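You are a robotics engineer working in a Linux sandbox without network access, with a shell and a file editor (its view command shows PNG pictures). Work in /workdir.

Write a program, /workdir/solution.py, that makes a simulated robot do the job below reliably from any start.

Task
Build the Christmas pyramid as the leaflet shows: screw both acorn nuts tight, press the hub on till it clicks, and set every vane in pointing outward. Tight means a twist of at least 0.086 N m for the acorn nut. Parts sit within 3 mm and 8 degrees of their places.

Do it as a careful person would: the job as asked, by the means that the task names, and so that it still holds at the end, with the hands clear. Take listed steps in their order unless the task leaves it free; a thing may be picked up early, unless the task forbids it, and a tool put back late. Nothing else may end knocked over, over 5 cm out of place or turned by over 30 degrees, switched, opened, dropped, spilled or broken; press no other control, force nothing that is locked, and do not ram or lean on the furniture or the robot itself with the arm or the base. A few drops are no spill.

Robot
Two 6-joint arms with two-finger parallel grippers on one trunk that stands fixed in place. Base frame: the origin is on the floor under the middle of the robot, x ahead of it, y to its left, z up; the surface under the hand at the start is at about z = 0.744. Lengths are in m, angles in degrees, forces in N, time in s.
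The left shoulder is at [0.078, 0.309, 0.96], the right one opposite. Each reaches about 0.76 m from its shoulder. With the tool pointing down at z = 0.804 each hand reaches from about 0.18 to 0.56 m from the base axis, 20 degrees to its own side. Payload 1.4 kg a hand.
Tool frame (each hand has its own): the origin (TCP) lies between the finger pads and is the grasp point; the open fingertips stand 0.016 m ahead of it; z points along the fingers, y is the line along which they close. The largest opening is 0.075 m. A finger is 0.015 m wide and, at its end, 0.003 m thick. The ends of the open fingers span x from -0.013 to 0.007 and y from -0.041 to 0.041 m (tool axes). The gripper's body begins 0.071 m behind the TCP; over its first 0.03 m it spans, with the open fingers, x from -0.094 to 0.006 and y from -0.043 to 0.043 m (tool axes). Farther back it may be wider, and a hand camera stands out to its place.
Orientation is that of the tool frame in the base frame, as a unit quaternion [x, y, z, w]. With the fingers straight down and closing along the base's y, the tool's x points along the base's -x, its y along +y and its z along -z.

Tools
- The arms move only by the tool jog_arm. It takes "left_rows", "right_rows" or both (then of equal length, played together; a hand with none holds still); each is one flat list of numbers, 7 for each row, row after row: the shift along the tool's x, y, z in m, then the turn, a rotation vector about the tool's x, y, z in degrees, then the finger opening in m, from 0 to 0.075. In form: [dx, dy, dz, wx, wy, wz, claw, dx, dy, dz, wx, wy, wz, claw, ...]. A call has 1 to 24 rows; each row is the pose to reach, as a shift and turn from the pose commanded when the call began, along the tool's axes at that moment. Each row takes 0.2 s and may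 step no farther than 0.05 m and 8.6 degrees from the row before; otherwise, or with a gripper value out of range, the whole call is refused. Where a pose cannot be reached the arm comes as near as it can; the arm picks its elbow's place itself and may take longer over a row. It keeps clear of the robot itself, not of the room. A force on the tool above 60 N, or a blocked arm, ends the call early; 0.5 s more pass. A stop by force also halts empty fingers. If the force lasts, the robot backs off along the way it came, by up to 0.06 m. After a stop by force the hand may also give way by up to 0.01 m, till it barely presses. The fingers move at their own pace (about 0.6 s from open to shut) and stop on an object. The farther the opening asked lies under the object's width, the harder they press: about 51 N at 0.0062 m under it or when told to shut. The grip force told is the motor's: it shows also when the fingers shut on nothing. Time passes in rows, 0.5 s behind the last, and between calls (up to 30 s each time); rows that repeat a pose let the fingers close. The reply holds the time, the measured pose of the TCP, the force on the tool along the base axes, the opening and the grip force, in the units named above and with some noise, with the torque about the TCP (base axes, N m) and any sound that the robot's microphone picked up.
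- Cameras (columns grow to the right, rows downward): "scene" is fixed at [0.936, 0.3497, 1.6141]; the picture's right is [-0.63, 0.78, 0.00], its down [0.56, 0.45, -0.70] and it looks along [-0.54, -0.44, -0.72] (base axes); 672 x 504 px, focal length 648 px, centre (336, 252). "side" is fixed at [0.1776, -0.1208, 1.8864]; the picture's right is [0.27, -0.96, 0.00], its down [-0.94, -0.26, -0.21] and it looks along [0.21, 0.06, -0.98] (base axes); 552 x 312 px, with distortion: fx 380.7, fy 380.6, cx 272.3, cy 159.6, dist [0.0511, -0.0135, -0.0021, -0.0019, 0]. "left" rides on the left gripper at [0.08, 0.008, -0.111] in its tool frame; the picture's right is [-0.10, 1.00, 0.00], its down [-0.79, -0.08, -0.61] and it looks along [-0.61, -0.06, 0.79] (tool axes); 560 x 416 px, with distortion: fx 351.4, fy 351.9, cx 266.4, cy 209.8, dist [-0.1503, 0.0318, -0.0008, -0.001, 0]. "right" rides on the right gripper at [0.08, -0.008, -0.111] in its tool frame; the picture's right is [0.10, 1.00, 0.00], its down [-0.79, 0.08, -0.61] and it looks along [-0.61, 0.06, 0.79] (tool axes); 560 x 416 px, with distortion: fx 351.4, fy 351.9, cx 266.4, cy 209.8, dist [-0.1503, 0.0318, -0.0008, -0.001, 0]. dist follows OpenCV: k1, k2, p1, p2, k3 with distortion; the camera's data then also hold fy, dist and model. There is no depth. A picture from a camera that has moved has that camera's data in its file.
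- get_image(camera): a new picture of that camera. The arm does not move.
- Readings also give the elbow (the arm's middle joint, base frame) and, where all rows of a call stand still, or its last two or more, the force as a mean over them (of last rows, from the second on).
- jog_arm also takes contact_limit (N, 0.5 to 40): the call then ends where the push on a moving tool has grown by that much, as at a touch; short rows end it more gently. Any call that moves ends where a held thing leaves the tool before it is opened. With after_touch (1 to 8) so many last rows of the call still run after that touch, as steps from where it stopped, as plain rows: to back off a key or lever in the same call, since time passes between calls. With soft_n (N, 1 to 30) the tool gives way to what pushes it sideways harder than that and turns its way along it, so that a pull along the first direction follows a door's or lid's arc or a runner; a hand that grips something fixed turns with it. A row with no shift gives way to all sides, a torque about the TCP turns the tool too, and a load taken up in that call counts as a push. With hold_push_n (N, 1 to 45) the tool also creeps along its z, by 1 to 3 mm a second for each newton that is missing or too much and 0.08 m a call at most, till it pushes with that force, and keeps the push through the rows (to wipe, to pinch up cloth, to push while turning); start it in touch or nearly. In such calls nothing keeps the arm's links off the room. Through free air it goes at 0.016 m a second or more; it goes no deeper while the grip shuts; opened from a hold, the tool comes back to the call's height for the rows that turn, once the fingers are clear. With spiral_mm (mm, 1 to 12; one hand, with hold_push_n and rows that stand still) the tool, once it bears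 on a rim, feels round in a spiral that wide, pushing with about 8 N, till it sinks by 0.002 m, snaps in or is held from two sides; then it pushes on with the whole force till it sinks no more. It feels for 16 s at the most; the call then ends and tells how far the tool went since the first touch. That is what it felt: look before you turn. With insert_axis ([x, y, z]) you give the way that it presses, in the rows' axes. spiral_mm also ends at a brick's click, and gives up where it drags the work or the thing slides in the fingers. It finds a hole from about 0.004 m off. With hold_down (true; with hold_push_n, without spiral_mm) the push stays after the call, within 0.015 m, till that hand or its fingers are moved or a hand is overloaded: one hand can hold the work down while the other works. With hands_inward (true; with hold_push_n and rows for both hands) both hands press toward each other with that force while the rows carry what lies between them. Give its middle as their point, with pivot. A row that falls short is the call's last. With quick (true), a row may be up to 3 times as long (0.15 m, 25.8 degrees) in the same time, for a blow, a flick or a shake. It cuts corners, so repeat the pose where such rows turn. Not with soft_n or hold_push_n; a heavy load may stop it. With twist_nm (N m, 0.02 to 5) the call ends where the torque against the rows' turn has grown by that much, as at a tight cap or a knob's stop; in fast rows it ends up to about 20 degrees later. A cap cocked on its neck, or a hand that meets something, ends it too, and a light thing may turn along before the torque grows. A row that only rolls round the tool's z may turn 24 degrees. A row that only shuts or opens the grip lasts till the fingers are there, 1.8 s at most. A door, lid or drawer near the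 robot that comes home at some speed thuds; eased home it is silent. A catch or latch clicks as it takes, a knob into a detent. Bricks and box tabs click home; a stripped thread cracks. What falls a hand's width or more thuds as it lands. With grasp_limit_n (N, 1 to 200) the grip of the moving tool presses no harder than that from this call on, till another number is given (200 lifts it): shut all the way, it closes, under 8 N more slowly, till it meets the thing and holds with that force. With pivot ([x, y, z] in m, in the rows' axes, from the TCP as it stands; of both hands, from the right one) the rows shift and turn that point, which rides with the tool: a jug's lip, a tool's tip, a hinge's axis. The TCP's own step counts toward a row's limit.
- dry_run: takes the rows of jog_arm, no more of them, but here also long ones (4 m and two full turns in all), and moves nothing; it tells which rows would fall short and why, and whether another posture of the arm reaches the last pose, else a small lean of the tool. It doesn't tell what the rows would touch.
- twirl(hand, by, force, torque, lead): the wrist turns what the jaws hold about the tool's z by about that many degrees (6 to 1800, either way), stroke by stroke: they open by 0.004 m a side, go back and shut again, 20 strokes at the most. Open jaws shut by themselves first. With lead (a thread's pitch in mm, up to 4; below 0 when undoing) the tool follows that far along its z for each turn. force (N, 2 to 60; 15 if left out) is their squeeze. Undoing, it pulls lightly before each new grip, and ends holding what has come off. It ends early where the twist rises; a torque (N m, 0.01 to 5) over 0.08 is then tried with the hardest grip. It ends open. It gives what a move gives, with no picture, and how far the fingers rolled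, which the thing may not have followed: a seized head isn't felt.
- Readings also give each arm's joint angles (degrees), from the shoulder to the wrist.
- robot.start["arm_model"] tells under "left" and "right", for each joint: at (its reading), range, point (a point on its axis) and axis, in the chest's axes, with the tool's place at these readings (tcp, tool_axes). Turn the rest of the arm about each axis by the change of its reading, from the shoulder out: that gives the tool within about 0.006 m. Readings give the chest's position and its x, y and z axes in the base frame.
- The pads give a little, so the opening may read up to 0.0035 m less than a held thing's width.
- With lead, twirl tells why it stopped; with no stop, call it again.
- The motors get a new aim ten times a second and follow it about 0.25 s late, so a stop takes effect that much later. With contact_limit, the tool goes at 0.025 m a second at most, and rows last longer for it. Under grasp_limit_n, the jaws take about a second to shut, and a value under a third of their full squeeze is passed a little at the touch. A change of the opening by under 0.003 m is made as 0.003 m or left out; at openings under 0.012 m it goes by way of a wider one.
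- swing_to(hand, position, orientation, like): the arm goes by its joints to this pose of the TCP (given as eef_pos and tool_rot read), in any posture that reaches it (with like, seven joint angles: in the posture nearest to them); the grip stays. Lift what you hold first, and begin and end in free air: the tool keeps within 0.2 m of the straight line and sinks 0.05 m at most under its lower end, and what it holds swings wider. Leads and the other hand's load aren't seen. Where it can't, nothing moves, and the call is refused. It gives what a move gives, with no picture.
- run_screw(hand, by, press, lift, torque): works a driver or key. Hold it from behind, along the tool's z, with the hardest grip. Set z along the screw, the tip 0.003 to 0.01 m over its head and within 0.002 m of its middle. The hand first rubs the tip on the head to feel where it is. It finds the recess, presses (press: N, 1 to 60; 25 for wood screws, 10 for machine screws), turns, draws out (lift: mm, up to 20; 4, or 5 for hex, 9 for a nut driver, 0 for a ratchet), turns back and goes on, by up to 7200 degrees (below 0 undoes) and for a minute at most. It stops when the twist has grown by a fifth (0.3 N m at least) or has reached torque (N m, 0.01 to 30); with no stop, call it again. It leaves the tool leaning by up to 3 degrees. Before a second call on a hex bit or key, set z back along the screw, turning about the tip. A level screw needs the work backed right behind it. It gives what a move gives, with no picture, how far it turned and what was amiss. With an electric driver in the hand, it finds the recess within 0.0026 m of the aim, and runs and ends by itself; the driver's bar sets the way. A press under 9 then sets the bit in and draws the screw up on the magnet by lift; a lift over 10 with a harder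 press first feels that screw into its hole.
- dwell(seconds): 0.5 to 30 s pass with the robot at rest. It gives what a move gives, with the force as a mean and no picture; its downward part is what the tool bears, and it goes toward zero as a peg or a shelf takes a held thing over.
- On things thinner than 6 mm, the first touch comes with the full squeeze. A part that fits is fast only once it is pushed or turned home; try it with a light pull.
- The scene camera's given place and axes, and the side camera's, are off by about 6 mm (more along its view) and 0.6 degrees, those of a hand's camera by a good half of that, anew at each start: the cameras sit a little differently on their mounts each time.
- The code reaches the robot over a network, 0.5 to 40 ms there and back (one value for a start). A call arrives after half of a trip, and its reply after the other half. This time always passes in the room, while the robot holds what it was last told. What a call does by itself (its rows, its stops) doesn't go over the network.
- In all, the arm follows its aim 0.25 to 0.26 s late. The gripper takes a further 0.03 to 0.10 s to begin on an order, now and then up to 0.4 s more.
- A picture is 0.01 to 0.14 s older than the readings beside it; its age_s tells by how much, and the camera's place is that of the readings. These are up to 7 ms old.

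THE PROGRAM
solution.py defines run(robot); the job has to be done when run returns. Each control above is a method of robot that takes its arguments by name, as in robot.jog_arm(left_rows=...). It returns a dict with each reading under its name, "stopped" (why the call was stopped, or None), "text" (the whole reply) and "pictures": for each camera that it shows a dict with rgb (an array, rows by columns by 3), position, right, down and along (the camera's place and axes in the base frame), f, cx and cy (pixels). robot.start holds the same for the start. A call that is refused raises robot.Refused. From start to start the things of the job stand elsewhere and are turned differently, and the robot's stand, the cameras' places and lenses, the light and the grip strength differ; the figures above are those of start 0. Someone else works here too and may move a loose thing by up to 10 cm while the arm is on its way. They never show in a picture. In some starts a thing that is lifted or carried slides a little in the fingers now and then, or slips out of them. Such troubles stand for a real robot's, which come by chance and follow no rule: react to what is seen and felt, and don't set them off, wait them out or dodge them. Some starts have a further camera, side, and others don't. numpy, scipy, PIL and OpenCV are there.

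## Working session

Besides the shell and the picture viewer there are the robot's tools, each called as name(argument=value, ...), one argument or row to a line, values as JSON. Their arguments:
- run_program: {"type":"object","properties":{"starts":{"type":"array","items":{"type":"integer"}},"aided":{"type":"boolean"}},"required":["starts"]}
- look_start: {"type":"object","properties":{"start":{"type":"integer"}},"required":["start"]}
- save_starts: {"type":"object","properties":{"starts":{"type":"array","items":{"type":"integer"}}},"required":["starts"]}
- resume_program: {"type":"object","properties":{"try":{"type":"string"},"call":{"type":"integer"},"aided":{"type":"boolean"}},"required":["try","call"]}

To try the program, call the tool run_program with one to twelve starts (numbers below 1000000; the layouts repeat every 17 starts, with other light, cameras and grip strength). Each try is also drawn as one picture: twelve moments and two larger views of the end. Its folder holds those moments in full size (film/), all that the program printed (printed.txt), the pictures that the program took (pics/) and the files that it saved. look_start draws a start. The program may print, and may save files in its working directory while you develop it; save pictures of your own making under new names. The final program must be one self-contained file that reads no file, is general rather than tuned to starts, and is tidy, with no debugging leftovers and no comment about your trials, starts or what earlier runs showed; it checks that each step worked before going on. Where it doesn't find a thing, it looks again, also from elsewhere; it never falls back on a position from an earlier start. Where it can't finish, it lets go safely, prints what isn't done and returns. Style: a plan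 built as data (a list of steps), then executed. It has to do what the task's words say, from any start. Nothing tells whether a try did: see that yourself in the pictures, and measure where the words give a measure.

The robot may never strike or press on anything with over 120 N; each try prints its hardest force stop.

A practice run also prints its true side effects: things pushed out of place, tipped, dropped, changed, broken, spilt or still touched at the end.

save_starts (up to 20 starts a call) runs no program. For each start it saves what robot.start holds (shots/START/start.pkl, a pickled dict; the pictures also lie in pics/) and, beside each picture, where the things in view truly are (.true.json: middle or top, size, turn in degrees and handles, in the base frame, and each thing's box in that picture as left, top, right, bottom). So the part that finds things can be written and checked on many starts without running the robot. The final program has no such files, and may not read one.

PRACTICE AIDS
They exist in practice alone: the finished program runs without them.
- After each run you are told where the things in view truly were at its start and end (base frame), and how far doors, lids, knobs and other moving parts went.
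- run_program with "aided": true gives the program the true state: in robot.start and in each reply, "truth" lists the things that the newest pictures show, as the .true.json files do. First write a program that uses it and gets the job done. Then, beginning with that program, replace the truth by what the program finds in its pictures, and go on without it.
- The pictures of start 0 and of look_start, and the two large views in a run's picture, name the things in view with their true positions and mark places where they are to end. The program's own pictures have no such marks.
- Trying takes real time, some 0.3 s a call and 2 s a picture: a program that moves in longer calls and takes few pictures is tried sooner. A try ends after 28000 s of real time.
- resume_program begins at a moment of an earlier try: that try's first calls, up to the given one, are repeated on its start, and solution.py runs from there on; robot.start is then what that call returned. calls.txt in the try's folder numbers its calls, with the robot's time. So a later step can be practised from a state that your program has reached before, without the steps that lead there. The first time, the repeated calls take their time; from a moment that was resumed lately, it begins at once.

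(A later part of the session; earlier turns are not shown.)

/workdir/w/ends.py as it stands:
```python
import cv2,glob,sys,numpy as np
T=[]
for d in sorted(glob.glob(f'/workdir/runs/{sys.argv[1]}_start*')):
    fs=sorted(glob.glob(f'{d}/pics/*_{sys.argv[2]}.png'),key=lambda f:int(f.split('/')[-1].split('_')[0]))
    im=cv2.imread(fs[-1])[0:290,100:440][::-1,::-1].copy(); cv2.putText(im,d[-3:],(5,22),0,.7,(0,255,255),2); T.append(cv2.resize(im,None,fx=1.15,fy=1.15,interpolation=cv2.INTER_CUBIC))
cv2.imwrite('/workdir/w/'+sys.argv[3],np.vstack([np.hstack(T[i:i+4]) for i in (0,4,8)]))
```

run_program(
  starts=[232,233,234,235,236,237,238,239,240,241,242,243],
)

```text
start 232: the program ran to its end; ended at 1740 s after 814 calls; force stops 0; side effects: none; picture: runs/074_start232/film.png
truly, at the start (base frame, m): carousel with spindle middle [0.474, 0.152, 0.84], turned -11.0 degrees; turned angel middle [0.359, 0.311, 0.785], turned -35.0 degrees; turned spruce middle [0.453, 0.38, 0.786], turned -97.0 degrees; turned pillar middle [0.504, 0.277, 0.834], turned -94.0 degrees; turned pillar middle [0.508, 0.336, 0.834], turned -94.0 degrees; cross beam middle [0.232, -0.003, 0.774], turned -94.0 degrees; pyramid vane middle [0.428, -0.199, 0.787], turned -4.0 degrees; pyramid vane middle [0.422, -0.279, 0.787], turned -4.0 degrees; pyramid vane middle [0.416, -0.359, 0.787], turned -4.0 degrees; pyramid vane middle [0.279, -0.188, 0.787], turned -4.0 degrees; pyramid vane middle [0.273, -0.267, 0.787], turned -4.0 degrees; pyramid vane middle [0.267, -0.347, 0.787], turned -4.0 degrees; wax tea light middle [0.243, 0.126, 0.769], turned 136.0 degrees; wax tea light middle [0.273, 0.214, 0.769], turned -94.0 degrees; wax tea light middle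 [0.269, 0.308, 0.769], turned -141.0 degrees; wax tea light middle [0.341, 0.397, 0.766], turned -48.0 degrees
truly, at the end (base frame, m): carousel with spindle middle [0.392, -0.016, 0.861], turned 64.0 degrees; turned angel middle [0.42, -0.03, 0.809], turned -52.0 degrees; turned spruce middle [0.365, -0.003, 0.81], turned -21.0 degrees; turned pillar middle [0.387, -0.09, 0.838], turned 173.0 degrees; turned pillar middle [0.397, 0.057, 0.838], turned -97.0 degrees; cross beam middle [0.393, -0.017, 0.896], turned -94.0 degrees; pyramid vane middle [0.328, -0.004, 0.947], turned 169.0 degrees; pyramid vane middle [0.371, 0.045, 0.947], turned 109.0 degrees; pyramid vane middle [0.349, -0.066, 0.947], turned -131.0 degrees; pyramid vane middle [0.435, 0.033, 0.947], turned 49.0 degrees; pyramid vane middle [0.457, -0.028, 0.947], turned -11.0 degrees; pyramid vane middle [0.414, -0.078, 0.947], turned -71.0 degrees; wax tea light middle [0.453, -0.072, 0.781], turned 150.0 degrees; wax tea light middle [0.461, 0.029, 0.781], turned 3.0 degrees; wax tea light middle [0.323, -0.063, 0.781], turned 59.0 degrees; wax tea light middle [0.33, 0.039, 0.781], turned -89.0 degrees
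set in carousel: the carousel is not where it was
The nut resists 0.20 N m after 5.8 turns.
The nut resists 0.26 N m after 5.8 turns.
The pyramid is built.

start 233: the program ran to its end; ended at 2024 s after 922 calls; force stops 0; side effects: none; picture: runs/074_start233/film.png
truly, at the start (base frame, m): carousel with spindle middle [0.437, 0.206, 0.833], turned -58.0 degrees; turned angel middle [0.437, 0.46, 0.752], turned -174.0 degrees; turned spruce middle [0.344, 0.397, 0.778], turned -125.0 degrees; turned pillar middle [0.454, 0.306, 0.827], turned -88.0 degrees; turned pillar middle [0.452, 0.366, 0.827], turned -88.0 degrees; cross beam middle [0.215, -0.002, 0.767], turned -88.0 degrees; pyramid vane middle [0.432, -0.175, 0.78], turned 2.0 degrees; pyramid vane middle [0.435, -0.255, 0.78], turned 2.0 degrees; pyramid vane middle [0.437, -0.335, 0.78], turned 2.0 degrees; pyramid vane middle [0.282, -0.18, 0.78], turned 2.0 degrees; pyramid vane middle [0.285, -0.26, 0.78], turned 2.0 degrees; pyramid vane middle [0.288, -0.34, 0.78], turned 2.0 degrees; wax tea light middle [0.283, 0.255, 0.762], turned -177.0 degrees; wax tea light middle [0.232, 0.219, 0.762], turned -88.0 degrees; wax tea light middle [0.229, 0.288, 0.762], turned -88.0 degrees; wax tea light middle [0.246, 0.388, 0.762], turned 94.0 degrees
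truly, at the end (base frame, m): carousel with spindle middle [0.372, 0.005, 0.854], turned -151.0 degrees; turned angel middle [0.357, 0.033, 0.802], turned -64.0 degrees; turned spruce middle [0.387, -0.022, 0.802], turned 174.0 degrees; turned pillar middle [0.375, -0.069, 0.831], turned 179.0 degrees; turned pillar middle [0.37, 0.079, 0.831], turned -91.0 degrees; cross beam middle [0.373, 0.005, 0.889], turned -88.0 degrees; pyramid vane middle [0.414, 0.056, 0.939], turned 51.0 degrees; pyramid vane middle [0.349, 0.067, 0.939], turned 111.0 degrees; pyramid vane middle [0.437, -0.005, 0.94], turned -9.0 degrees; pyramid vane middle [0.331, -0.046, 0.94], turned -129.0 degrees; pyramid vane middle [0.395, -0.056, 0.94], turned -69.0 degrees; pyramid vane middle [0.308, 0.016, 0.94], turned 171.0 degrees; wax tea light middle [0.309, -0.048, 0.774], turned 154.0 degrees; wax tea light middle [0.44, -0.044, 0.774], turned 8.0 degrees; wax tea light middle [0.436, 0.059, 0.774], turned -29.0 degrees; wax tea light middle [0.305, 0.053, 0.774], turned 114.0 degrees
The nut resists 0.19 N m after 5.8 turns.
set in nut: the nut slipped out of the fingers
The nut resists 0.19 N m after 6.0 turns.
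The pyramid is built.

start 234: the program ran to its end; ended at 1837 s after 859 calls; force stops 0; side effects: none; picture: runs/074_start234/film.png
truly, at the start (base frame, m): carousel with spindle middle [0.539, 0.122, 0.832], turned 91.0 degrees; turned angel middle [0.377, 0.259, 0.778], turned 55.0 degrees; turned spruce middle [0.43, 0.252, 0.778], turned 178.0 degrees; turned pillar middle [0.56, 0.195, 0.827], turned -93.0 degrees; turned pillar middle [0.563, 0.255, 0.827], turned -93.0 degrees; cross beam middle [0.295, -0.091, 0.767], turned -93.0 degrees; pyramid vane middle [0.496, -0.282, 0.78], turned -3.0 degrees; pyramid vane middle [0.491, -0.362, 0.78], turned -3.0 degrees; pyramid vane middle [0.487, -0.442, 0.78], turned -3.0 degrees; pyramid vane middle [0.346, -0.274, 0.78], turned -3.0 degrees; pyramid vane middle [0.342, -0.354, 0.78], turned -3.0 degrees; pyramid vane middle [0.337, -0.434, 0.78], turned -3.0 degrees; wax tea light middle [0.327, 0.057, 0.762], turned -93.0 degrees; wax tea light middle [0.315, 0.254, 0.762], turned -76.0 degrees; wax tea light middle [0.531, 0.318, 0.75], turned 89.0 degrees; wax tea light middle [0.356, 0.321, 0.756], turned 46.0 degrees
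truly, at the end (base frame, m): carousel with spindle middle [0.454, -0.099, 0.853], turned -124.0 degrees; turned angel middle [0.428, -0.082, 0.802], turned -92.0 degrees; turned spruce middle [0.48, -0.116, 0.802], turned -66.0 degrees; turned pillar middle [0.45, -0.173, 0.831], turned -97.0 degrees; turned pillar middle [0.459, -0.026, 0.831], turned -97.0 degrees; cross beam middle [0.455, -0.099, 0.889], turned -94.0 degrees; pyramid vane middle [0.458, -0.034, 0.94], turned 87.0 degrees; pyramid vane middle [0.513, -0.07, 0.94], turned 27.0 degrees; pyramid vane middle [0.4, -0.063, 0.94], turned 147.0 degrees; pyramid vane middle [0.396, -0.129, 0.94], turned -153.0 degrees; pyramid vane middle [0.509, -0.135, 0.94], turned -33.0 degrees; pyramid vane middle [0.45, -0.164, 0.94], turned -93.0 degrees; wax tea light middle [0.516, -0.155, 0.774], turned -139.0 degrees; wax tea light middle [0.522, -0.052, 0.774], turned -37.0 degrees; wax tea light middle [0.392, -0.044, 0.774], turned 58.0 degrees; wax tea light middle [0.386, -0.146, 0.774], turned -34.0 degrees
The nut resists 0.18 N m after 5.8 turns.
The nut resists 0.24 N m after 5.9 turns.
The pyramid is built.

start 235: the program ran to its end; ended at 1887 s after 863 calls; force stops 0; side effects: none; picture: runs/074_start235/film.png
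truly, at the start (base frame, m): carousel with spindle middle [0.457, 0.132, 0.831], turned -65.0 degrees; turned angel middle [0.43, 0.233, 0.777], turned 52.0 degrees; turned spruce middle [0.373, 0.353, 0.765], turned 43.0 degrees; turned pillar middle [0.485, 0.23, 0.825], turned -95.0 degrees; turned pillar middle [0.49, 0.29, 0.825], turned -95.0 degrees; cross beam middle [0.212, -0.048, 0.765], turned -95.0 degrees; pyramid vane middle [0.407, -0.245, 0.778], turned -5.0 degrees; pyramid vane middle [0.4, -0.325, 0.778], turned -5.0 degrees; pyramid vane middle [0.393, -0.404, 0.778], turned -5.0 degrees; pyramid vane middle [0.257, -0.232, 0.778], turned -5.0 degrees; pyramid vane middle [0.251, -0.312, 0.778], turned -5.0 degrees; pyramid vane middle [0.244, -0.392, 0.778], turned -5.0 degrees; wax tea light middle [0.215, 0.086, 0.76], turned -45.0 degrees; wax tea light middle [0.284, 0.192, 0.76], turned -65.0 degrees; wax tea light middle [0.289, 0.289, 0.76], turned 88.0 degrees; wax tea light middle [0.289, 0.358, 0.756], turned 59.0 degrees
truly, at the end (base frame, m): carousel with spindle middle [0.37, -0.061, 0.852], turned -34.0 degrees; turned angel middle [0.352, -0.086, 0.801], turned 84.0 degrees; turned spruce middle [0.387, -0.035, 0.801], turned 75.0 degrees; turned pillar middle [0.363, -0.134, 0.829], turned -99.0 degrees; turned pillar middle [0.376, 0.013, 0.829], turned -99.0 degrees; cross beam middle [0.37, -0.061, 0.887], turned -95.0 degrees; pyramid vane middle [0.412, -0.011, 0.938], turned 49.0 degrees; pyramid vane middle [0.305, -0.048, 0.938], turned 169.0 degrees; pyramid vane middle [0.348, 0.001, 0.938], turned 109.0 degrees; pyramid vane middle [0.434, -0.073, 0.938], turned -11.0 degrees; pyramid vane middle [0.391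, -0.123, 0.938], turned -71.0 degrees; pyramid vane middle [0.327, -0.11, 0.938], turned -131.0 degrees; wax tea light middle [0.43, -0.118, 0.772], turned -47.0 degrees; wax tea light middle [0.44, -0.016, 0.772], turned 22.0 degrees; wax tea light middle [0.3, -0.105, 0.772], turned 107.0 degrees; wax tea light middle [0.309, -0.004, 0.772], turned 15.0 degrees
The nut resists 0.17 N m after 5.8 turns.
The nut resists 0.17 N m after 6.0 turns.
The pyramid is built.

start 236: the program ran to its end; ended at 2098 s after 998 calls; force stops 0; side effects: none; picture: runs/074_start236/film.png
truly, at the start (base frame, m): carousel with spindle middle [0.535, 0.201, 0.826], turned -56.0 degrees; turned angel middle [0.445, 0.31, 0.771], turned -26.0 degrees; turned spruce middle [0.362, 0.324, 0.772], turned 13.0 degrees; turned pillar middle [0.548, 0.302, 0.82], turned -86.0 degrees; turned pillar middle [0.543, 0.362, 0.82], turned -86.0 degrees; cross beam middle [0.32, -0.015, 0.76], turned -86.0 degrees; pyramid vane middle [0.543, -0.18, 0.773], turned 4.0 degrees; pyramid vane middle [0.549, -0.259, 0.773], turned 4.0 degrees; pyramid vane middle [0.554, -0.339, 0.773], turned 4.0 degrees; pyramid vane middle [0.393, -0.19, 0.773], turned 4.0 degrees; pyramid vane middle [0.399, -0.27, 0.773], turned 4.0 degrees; pyramid vane middle [0.405, -0.35, 0.773], turned 4.0 degrees; wax tea light middle [0.273, 0.221, 0.751], turned -69.0 degrees; wax tea light middle [0.347, 0.253, 0.755], turned 43.0 degrees; wax tea light middle [0.477, 0.407, 0.751], turned -170.0 degrees; wax tea light middle [0.306, 0.377, 0.755], turned 52.0 degrees
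truly, at the end (base frame, m): carousel with spindle middle [0.479, -0.005, 0.847], turned 124.0 degrees; turned angel middle [0.454, -0.023, 0.795], turned 164.0 degrees; turned spruce middle [0.505, 0.012, 0.796], turned -22.0 degrees; turned pillar middle [0.486, -0.079, 0.824], turned -89.0 degrees; turned pillar middle [0.474, 0.068, 0.824], turned -88.0 degrees; cross beam middle [0.48, -0.005, 0.882], turned -85.0 degrees; pyramid vane middle [0.425, -0.042, 0.933], turned -146.0 degrees; pyramid vane middle [0.484, -0.071, 0.933], turned -86.0 degrees; pyramid vane middle [0.42, 0.023, 0.933], turned 154.0 degrees; pyramid vane middle [0.534, 0.032, 0.933], turned 34.0 degrees; pyramid vane middle [0.538, -0.034, 0.933], turned -26.0 degrees; pyramid vane middle [0.475, 0.06, 0.933], turned 94.0 degrees; wax tea light middle [0.549, -0.051, 0.767], turned 174.0 degrees; wax tea light middle [0.541, 0.051, 0.767], turned -18.0 degrees; wax tea light middle [0.411, 0.04, 0.767], turned 137.0 degrees; wax tea light middle [0.418, -0.061, 0.767], turned -156.0 degrees
The nut resists 0.20 N m after 5.8 turns.
The nut resists 0.22 N m after 5.9 turns.
set in vane: the vane cannot be set down as it is held
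set in vane: the vane cannot be set down as it is held
set in vane: the vane cannot be set down as it is held
The pyramid is built.

start 237: the program ran to its end; ended at 1847 s after 896 calls; force stops 0; side effects: none; picture: runs/074_start237/film.png
truly, at the start (base frame, m): carousel with spindle middle [0.494, 0.185, 0.827], turned -67.0 degrees; turned angel middle [0.474, 0.425, 0.746], turned 151.0 degrees; turned spruce middle [0.461, 0.327, 0.773], turned 113.0 degrees; turned pillar middle [0.525, 0.282, 0.821], turned -97.0 degrees; turned pillar middle [0.532, 0.342, 0.821], turned -97.0 degrees; cross beam middle [0.243, 0.014, 0.761], turned -97.0 degrees; pyramid vane middle [0.43, -0.19, 0.774], turned -7.0 degrees; pyramid vane middle [0.421, -0.269, 0.774], turned -7.0 degrees; pyramid vane middle [0.411, -0.349, 0.774], turned -7.0 degrees; pyramid vane middle [0.281, -0.172, 0.774], turned -7.0 degrees; pyramid vane middle [0.272, -0.252, 0.774], turned -7.0 degrees; pyramid vane middle [0.262, -0.331, 0.774], turned -7.0 degrees; wax tea light middle [0.227, 0.149, 0.752], turned 76.0 degrees; wax tea light middle [0.283, 0.252, 0.756], turned 33.0 degrees; wax tea light middle [0.31, 0.309, 0.756], turned 76.0 degrees; wax tea light middle [0.338, 0.381, 0.756], turned 82.0 degrees
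truly, at the end (base frame, m): carousel with spindle middle [0.405, -0.007, 0.848], turned -36.0 degrees; turned angel middle [0.387, -0.032, 0.797], turned 88.0 degrees; turned spruce middle [0.424, 0.018, 0.797], turned 131.0 degrees; turned pillar middle [0.397, -0.08, 0.825], turned 171.0 degrees; turned pillar middle [0.413, 0.067, 0.825], turned -99.0 degrees; cross beam middle [0.406, -0.007, 0.883], turned -96.0 degrees; pyramid vane middle [0.387, 0.056, 0.934], turned 106.0 degrees; pyramid vane middle [0.451, 0.041, 0.934], turned 46.0 degrees; pyramid vane middle [0.36, -0.054, 0.934], turned -134.0 degrees; pyramid vane middle [0.469, -0.023, 0.934], turned -14.0 degrees; pyramid vane middle [0.423, -0.07, 0.934], turned -74.0 degrees; pyramid vane middle [0.342, 0.009, 0.934], turned 166.0 degrees; wax tea light middle [0.476, 0.037, 0.768], turned 151.0 degrees; wax tea light middle [0.464, -0.065, 0.768], turned 31.0 degrees; wax tea light middle [0.335, -0.05, 0.768], turned 51.0 degrees; wax tea light middle [0.346, 0.051, 0.768], turned 84.0 degrees
The nut resists 0.17 N m after 6.0 turns.
The nut resists 0.20 N m after 5.9 turns.
The pyramid is built.

start 238: the program ran to its end; ended at 2042 s after 948 calls; force stops 0; side effects: none; picture: runs/074_start238/film.png
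truly, at the start (base frame, m): carousel with spindle middle [0.526, 0.007, 0.835], turned -171.0 degrees; turned angel middle [0.485, 0.249, 0.769], turned -110.0 degrees; turned spruce middle [0.336, 0.183, 0.781], turned 5.0 degrees; turned pillar middle [0.557, 0.123, 0.829], turned -96.0 degrees; turned pillar middle [0.563, 0.182, 0.829], turned -96.0 degrees; cross beam middle [0.28, -0.152, 0.769], turned -96.0 degrees; pyramid vane middle [0.472, -0.351, 0.782], turned -6.0 degrees; pyramid vane middle [0.464, -0.431, 0.782], turned -6.0 degrees; pyramid vane middle [0.456, -0.511, 0.782], turned -6.0 degrees; pyramid vane middle [0.322, -0.337, 0.782], turned -6.0 degrees; pyramid vane middle [0.315, -0.416, 0.782], turned -6.0 degrees; pyramid vane middle [0.307, -0.496, 0.782], turned -6.0 degrees; wax tea light middle [0.341, 0.044, 0.764], turned 178.0 degrees; wax tea light middle [0.269, 0.07, 0.76], turned -146.0 degrees; wax tea light middle [0.332, 0.135, 0.764], turned -96.0 degrees; wax tea light middle [0.336, 0.261, 0.758], turned -126.0 degrees
truly, at the end (base frame, m): carousel with spindle middle [0.438, -0.167, 0.856], turned -29.0 degrees; turned angel middle [0.454, -0.14, 0.805], turned -95.0 degrees; turned spruce middle [0.423, -0.194, 0.805], turned 93.0 degrees; turned pillar middle [0.431, -0.24, 0.833], turned -99.0 degrees; turned pillar middle [0.445, -0.093, 0.833], turned -100.0 degrees; cross beam middle [0.438, -0.168, 0.891], turned 85.0 degrees; pyramid vane middle [0.485, -0.212, 0.942], turned -44.0 degrees; pyramid vane middle [0.454, -0.103, 0.942], turned 76.0 degrees; pyramid vane middle [0.391, -0.122, 0.942], turned 136.0 degrees; pyramid vane middle [0.501, -0.149, 0.942], turned 16.0 degrees; pyramid vane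 middle [0.423, -0.231, 0.942], turned -104.0 degrees; pyramid vane middle [0.375, -0.185, 0.942], turned -164.0 degrees; wax tea light middle [0.508, -0.123, 0.776], turned 160.0 degrees; wax tea light middle [0.498, -0.224, 0.776], turned 79.0 degrees; wax tea light middle [0.368, -0.211, 0.776], turned 35.0 degrees; wax tea light middle [0.377, -0.109, 0.776], turned 159.0 degrees
set in angel: the angel slipped out of the fingers
set in beam: the beam slipped out of the fingers
The nut resists 0.18 N m after 5.9 turns.
The nut resists 0.18 N m after 6.0 turns.
The pyramid is built.

start 239: the program ran to its end; ended at 2175 s after 1021 calls; force stops 0; side effects: none; picture: runs/074_start239/film.png
truly, at the start (base frame, m): carousel with spindle middle [0.505, 0.116, 0.828], turned -57.0 degrees; turned angel middle [0.36, 0.215, 0.773], turned 146.0 degrees; turned spruce middle [0.532, 0.362, 0.746], turned 13.0 degrees; turned pillar middle [0.52, 0.217, 0.822], turned -87.0 degrees; turned pillar middle [0.517, 0.277, 0.822], turned -87.0 degrees; cross beam middle [0.286, -0.095, 0.762], turned -87.0 degrees; pyramid vane middle [0.506, -0.264, 0.775], turned 3.0 degrees; pyramid vane middle [0.51, -0.344, 0.775], turned 3.0 degrees; pyramid vane middle [0.514, -0.424, 0.775], turned 3.0 degrees; pyramid vane middle [0.356, -0.272, 0.775], turned 3.0 degrees; pyramid vane middle [0.36, -0.352, 0.775], turned 3.0 degrees; pyramid vane middle [0.364, -0.432, 0.775], turned 3.0 degrees; wax tea light middle [0.303, 0.056, 0.757], turned -87.0 degrees; wax tea light middle [0.251, 0.303, 0.757], turned 43.0 degrees; wax tea light middle [0.284, 0.226, 0.757], turned 105.0 degrees; wax tea light middle [0.396, 0.319, 0.753], turned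 1.0 degrees
truly, at the end (base frame, m): carousel with spindle middle [0.445, -0.087, 0.849], turned 106.0 degrees; turned angel middle [0.416, -0.095, 0.797], turned 88.0 degrees; turned spruce middle [0.475, -0.078, 0.797], turned 33.0 degrees; turned pillar middle [0.448, -0.16, 0.826], turned -91.0 degrees; turned pillar middle [0.442, -0.013, 0.826], turned -90.0 degrees; cross beam middle [0.445, -0.086, 0.884], turned 92.0 degrees; pyramid vane middle [0.438, -0.152, 0.935], turned -96.0 degrees; pyramid vane middle [0.498, -0.126, 0.935], turned -36.0 degrees; pyramid vane middle [0.385, -0.113, 0.935], turned -156.0 degrees; pyramid vane middle [0.505, -0.061, 0.935], turned 24.0 degrees; pyramid vane middle [0.453, -0.022, 0.935], turned 84.0 degrees; pyramid vane middle [0.393, -0.048, 0.935], turned 144.0 degrees; wax tea light middle [0.512, -0.135, 0.769], turned -122.0 degrees; wax tea light middle [0.381, -0.14, 0.769], turned -119.0 degrees; wax tea light middle [0.508, -0.033, 0.769], turned -164.0 degrees; wax tea light middle [0.378, -0.038, 0.769], turned 128.0 degrees
set in spruce: the spruce slipped out of the fingers
set in spruce: the spruce slipped out of the fingers
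The nut resists 0.17 N m after 6.1 turns.
The nut resists 0.18 N m after 6.0 turns.
The pyramid is built.

start 240: the program ran to its end; ended at 2084 s after 940 calls; force stops 0; side effects: none; picture: runs/074_start240/film.png
truly, at the start (base frame, m): carousel with spindle middle [0.525, 0.25, 0.83], turned -59.0 degrees; turned angel middle [0.443, 0.386, 0.776], turned -14.0 degrees; turned spruce middle [0.469, 0.5, 0.749], turned 173.0 degrees; turned pillar middle [0.544, 0.35, 0.825], turned -89.0 degrees; turned pillar middle [0.543, 0.41, 0.825], turned -89.0 degrees; cross beam middle [0.3, 0.046, 0.765], turned -89.0 degrees; pyramid vane middle [0.514, -0.131, 0.777], turned 1.0 degrees; pyramid vane middle [0.515, -0.21, 0.777], turned 1.0 degrees; pyramid vane middle [0.516, -0.29, 0.777], turned 1.0 degrees; pyramid vane middle [0.364, -0.133, 0.777], turned 1.0 degrees; pyramid vane middle [0.365, -0.213, 0.777], turned 1.0 degrees; pyramid vane middle [0.366, -0.293, 0.777], turned 1.0 degrees; wax tea light middle [0.278, 0.265, 0.76], turned 63.0 degrees; wax tea light middle [0.267, 0.404, 0.757], turned -72.0 degrees; wax tea light middle [0.35, 0.356, 0.76], turned 177.0 degrees; wax tea light middle [0.329, 0.432, 0.76], turned 6.0 degrees
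truly, at the end (base frame, m): carousel with spindle middle [0.458, 0.049, 0.851], turned -56.0 degrees; turned angel middle [0.484, 0.066, 0.8], turned -133.0 degrees; turned spruce middle [0.432, 0.032, 0.8], turned 171.0 degrees; turned pillar middle [0.46, -0.025, 0.829], turned 177.0 degrees; turned pillar middle [0.457, 0.123, 0.829], turned -92.0 degrees; cross beam middle [0.459, 0.049, 0.887], turned -89.0 degrees; pyramid vane middle [0.393, 0.045, 0.937], turned -176.0 degrees; pyramid vane middle [0.429, -0.01, 0.937], turned -116.0 degrees; pyramid vane middle [0.495, -0.005, 0.937], turned -56.0 degrees; pyramid vane middle [0.422, 0.103, 0.937], turned 124.0 degrees; pyramid vane middle [0.523, 0.053, 0.937], turned 4.0 degrees; pyramid vane middle [0.487, 0.108, 0.937], turned 64.0 degrees; wax tea light middle [0.525, -0.001, 0.772], turned -72.0 degrees; wax tea light middle [0.523, 0.101, 0.772], turned 17.0 degrees; wax tea light middle [0.394, -0.003, 0.772], turned 109.0 degrees; wax tea light middle [0.393, 0.099, 0.772], turned 5.0 degrees
set in carousel: the carousel is not where it was
set in angel: the angel cannot be set down as it is held
The nut resists 0.19 N m after 5.9 turns.
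The nut resists 0.17 N m after 5.8 turns.
The pyramid is built.

start 241: the program ran to its end; ended at 1873 s after 857 calls; force stops 0; side effects: none; picture: runs/074_start241/film.png
truly, at the start (base frame, m): carousel with spindle middle [0.507, 0.141, 0.823], turned -65.0 degrees; turned angel middle [0.439, 0.302, 0.769], turned -82.0 degrees; turned spruce middle [0.459, 0.395, 0.742], turned -146.0 degrees; turned pillar middle [0.534, 0.239, 0.818], turned -95.0 degrees; turned pillar middle [0.539, 0.299, 0.818], turned -95.0 degrees; cross beam middle [0.262, -0.04, 0.758], turned -95.0 degrees; pyramid vane middle [0.458, -0.236, 0.77], turned -5.0 degrees; pyramid vane middle [0.451, -0.316, 0.77], turned -5.0 degrees; pyramid vane middle [0.445, -0.395, 0.77], turned -5.0 degrees; pyramid vane middle [0.308, -0.224, 0.77], turned -5.0 degrees; pyramid vane middle [0.302, -0.304, 0.77], turned -5.0 degrees; pyramid vane middle [0.295, -0.383, 0.77], turned -5.0 degrees; wax tea light middle [0.298, 0.108, 0.753], turned -95.0 degrees; wax tea light middle [0.304, 0.178, 0.753], turned -95.0 degrees; wax tea light middle [0.309, 0.248, 0.753], turned -95.0 degrees; wax tea light middle [0.307, 0.306, 0.753], turned 179.0 degrees
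truly, at the end (base frame, m): carousel with spindle middle [0.421, -0.052, 0.844], turned 59.0 degrees; turned angel middle [0.395, -0.036, 0.793], turned -67.0 degrees; turned spruce middle [0.447, -0.068, 0.793], turned 102.0 degrees; turned pillar middle [0.415, -0.126, 0.822], turned -99.0 degrees; turned pillar middle [0.427, 0.022, 0.822], turned -98.0 degrees; cross beam middle [0.421, -0.052, 0.88], turned -95.0 degrees; pyramid vane middle [0.419, -0.118, 0.93], turned -92.0 degrees; pyramid vane middle [0.477, -0.087, 0.93], turned -32.0 degrees; pyramid vane middle [0.363, -0.083, 0.93], turned -152.0 degrees; pyramid vane middle [0.479, -0.022, 0.93], turned 28.0 degrees; pyramid vane middle [0.423, 0.013, 0.93], turned 88.0 degrees; pyramid vane middle [0.365, -0.018, 0.93], turned 148.0 degrees; wax tea light middle [0.482, -0.108, 0.765], turned -84.0 degrees; wax tea light middle [0.49, -0.007, 0.765], turned -115.0 degrees; wax tea light middle [0.352, -0.098, 0.765], turned 137.0 degrees; wax tea light middle [0.36, 0.005, 0.765], turned -142.0 degrees
set in carousel: the carousel is not where it was
The nut resists 0.19 N m after 5.8 turns.
The nut resists 0.24 N m after 5.8 turns.
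The pyramid is built.

start 242: the program ran to its end; ended at 1950 s after 999 calls; force stops 0; side effects: none; picture: runs/074_start242/film.png
truly, at the start (base frame, m): carousel with spindle middle [0.574, 0.069, 0.833], turned -76.0 degrees; turned angel middle [0.535, 0.187, 0.778], turned -119.0 degrees; turned spruce middle [0.564, 0.237, 0.779], turned -79.0 degrees; turned pillar middle [0.601, 0.181, 0.827], turned -91.0 degrees; turned pillar middle [0.602, 0.241, 0.827], turned -91.0 degrees; cross beam middle [0.346, -0.113, 0.767], turned -91.0 degrees; pyramid vane middle [0.552, -0.298, 0.78], turned -1.0 degrees; pyramid vane middle [0.55, -0.378, 0.78], turned -1.0 degrees; pyramid vane middle [0.549, -0.458, 0.78], turned -1.0 degrees; pyramid vane middle [0.402, -0.294, 0.78], turned -1.0 degrees; pyramid vane middle [0.4, -0.374, 0.78], turned -1.0 degrees; pyramid vane middle [0.399, -0.454, 0.78], turned -1.0 degrees; wax tea light middle [0.339, 0.043, 0.762], turned -13.0 degrees; wax tea light middle [0.304, 0.115, 0.75], turned 2.0 degrees; wax tea light middle [0.421, 0.225, 0.762], turned 128.0 degrees; wax tea light middle [0.411, 0.308, 0.75], turned -100.0 degrees
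truly, at the end (base frame, m): carousel with spindle middle [0.505, -0.117, 0.854], turned -148.0 degrees; turned angel middle [0.521, -0.144, 0.802], turned 109.0 degrees; turned spruce middle [0.488, -0.09, 0.803], turned -139.0 degrees; turned pillar middle [0.503, -0.19, 0.831], turned -95.0 degrees; turned pillar middle [0.507, -0.042, 0.831], turned -95.0 degrees; cross beam middle [0.504, -0.117, 0.889], turned 89.0 degrees; pyramid vane middle [0.477, -0.057, 0.94], turned 115.0 degrees; pyramid vane middle [0.542, -0.063, 0.94], turned 55.0 degrees; pyramid vane middle [0.57, -0.123, 0.94], turned -5.0 degrees; pyramid vane middle [0.467, -0.17, 0.94], turned -125.0 degrees; pyramid vane middle [0.532, -0.176, 0.94], turned -65.0 degrees; pyramid vane middle [0.44, -0.111, 0.94], turned 175.0 degrees; wax tea light middle [0.571, -0.067, 0.774], turned 22.0 degrees; wax tea light middle [0.569, -0.169, 0.774], turned 114.0 degrees; wax tea light middle [0.438, -0.166, 0.774], turned 133.0 degrees; wax tea light middle [0.44, -0.063, 0.774], turned -109.0 degrees
The nut resists 0.18 N m after 5.8 turns.
The nut resists 0.17 N m after 5.9 turns.
The pyramid is built.

start 243: the program ran to its end; ended at 2194 s after 986 calls; force stops 0; side effects: none; picture: runs/074_start243/film.png
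truly, at the start (base frame, m): carousel with spindle middle [0.452, 0.184, 0.825], turned -60.0 degrees; turned angel middle [0.424, 0.4, 0.759], turned 21.0 degrees; turned spruce middle [0.412, 0.326, 0.771], turned 71.0 degrees; turned pillar middle [0.472, 0.285, 0.82], turned -90.0 degrees; turned pillar middle [0.471, 0.345, 0.82], turned -90.0 degrees; cross beam middle [0.224, -0.016, 0.76], turned -90.0 degrees; pyramid vane middle [0.435, -0.196, 0.772], turned 0.0 degrees; pyramid vane middle [0.435, -0.276, 0.772], turned 0.0 degrees; pyramid vane middle [0.435, -0.356, 0.772], turned 0.0 degrees; pyramid vane middle [0.285, -0.196, 0.772], turned 0.0 degrees; pyramid vane middle [0.285, -0.276, 0.772], turned 0.0 degrees; pyramid vane middle [0.285, -0.356, 0.772], turned 0.0 degrees; wax tea light middle [0.247, 0.134, 0.755], turned -90.0 degrees; wax tea light middle [0.196, 0.215, 0.752], turned 163.0 degrees; wax tea light middle [0.247, 0.274, 0.755], turned -90.0 degrees; wax tea light middle [0.264, 0.347, 0.755], turned -18.0 degrees
truly, at the end (base frame, m): carousel with spindle middle [0.39, -0.02, 0.846], turned 158.0 degrees; turned angel middle [0.402, 0.009, 0.795], turned 33.0 degrees; turned spruce middle [0.378, -0.048, 0.795], turned -86.0 degrees; turned pillar middle [0.388, -0.094, 0.824], turned -95.0 degrees; turned pillar middle [0.392, 0.054, 0.824], turned -95.0 degrees; cross beam middle [0.39, -0.019, 0.882], turned -91.0 degrees; pyramid vane middle [0.399, -0.085, 0.932], turned -82.0 degrees; pyramid vane middle [0.45, -0.045, 0.932], turned -22.0 degrees; pyramid vane middle [0.338, -0.06, 0.932], turned -142.0 degrees; pyramid vane middle [0.442, 0.02, 0.932], turned 38.0 degrees; pyramid vane middle [0.381,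 0.045, 0.932], turned 98.0 degrees; pyramid vane middle [0.329, 0.005, 0.932], turned 158.0 degrees; wax tea light middle [0.454, -0.072, 0.767], turned -126.0 degrees; wax tea light middle [0.326, 0.033, 0.767], turned -128.0 degrees; wax tea light middle [0.456, 0.03, 0.767], turned -19.0 degrees; wax tea light middle [0.323, -0.069, 0.767], turned 173.0 degrees
set in angel: the angel does not go in
set in beam: the beam slipped out of the fingers
set in beam: the beam slipped out of the fingers
The nut resists 0.17 N m after 5.9 turns.
The nut resists 0.21 N m after 5.8 turns.
The pyramid is built.
```

```bash
cd /workdir; python w/ends.py 074 left a.png; python w/ends.py 074 right b.png; cmp solution.py bak/solution_v4.py && echo same; head -32 solution.py; grep -n -i "open(\|pickle\|imwrite\|truth\b\|trial\|debug\|start [0-9]" solution.py
```

```text
same
"""Builds the Christmas pyramid as its leaflet shows.

The plan is a list of steps (see make_plan) that Job works through. The kit and its parts are known by their shapes
alone: where they are comes from fitting those shapes to the edges in the cameras' pictures. Since the arms are soft
and their readings are off, each hand learns where it truly is from the same pictures. Every step is checked by sight,
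touch or sound; a part that has moved, slipped or fallen is looked for and taken up again.
"""

import contextlib
import functools
import itertools
import re
from collections import Counter, namedtuple
from dataclasses import dataclass

import cv2
import numpy as np
from scipy.linalg import block_diag
from scipy.ndimage import maximum_filter
from scipy.sparse.csgraph import dijkstra
from scipy.spatial import ConvexHull
from scipy.spatial.transform import Rotation

MM = 0.001
DEG = np.pi / 180
HANDS = ("left", "right")
X, Y, Z = np.eye(3)
RANDOM = np.random.default_rng(0)


# ---------------------------------------------------------------------------
# Poses: 4 x 4 matrices. Most helpers also take stacks of them.
1039:    The readings miss the truth by degrees, so a Kalman filter learns from every picture: the joints'
```

View /workdir/w/a.png

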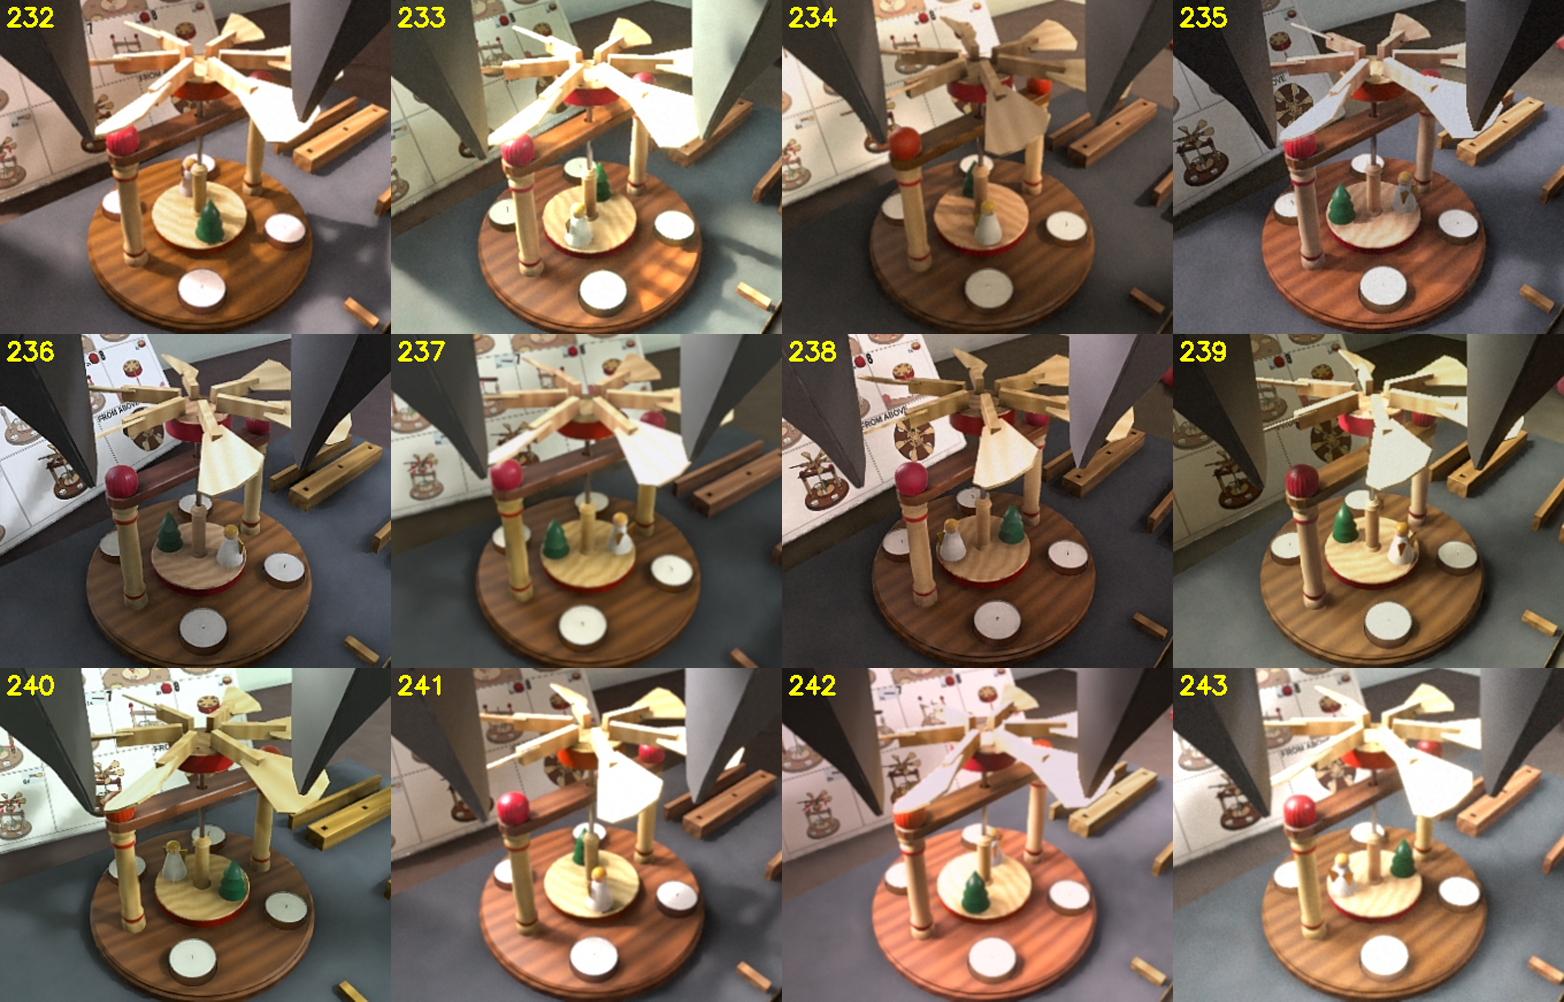

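View /workdir/w/b.png

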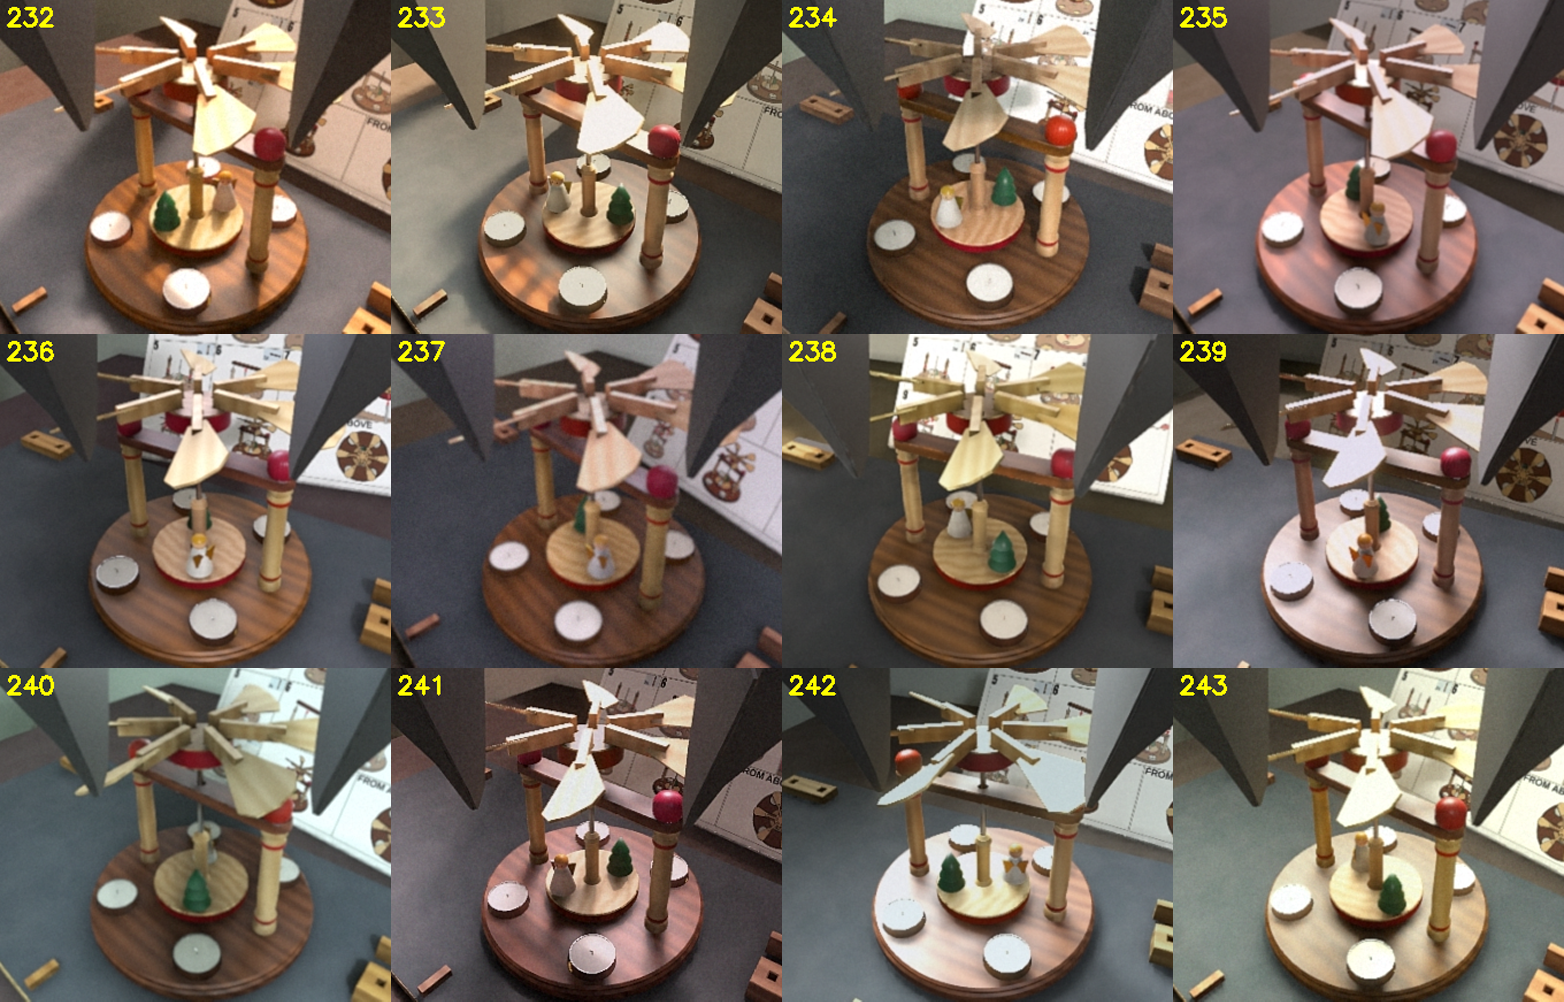

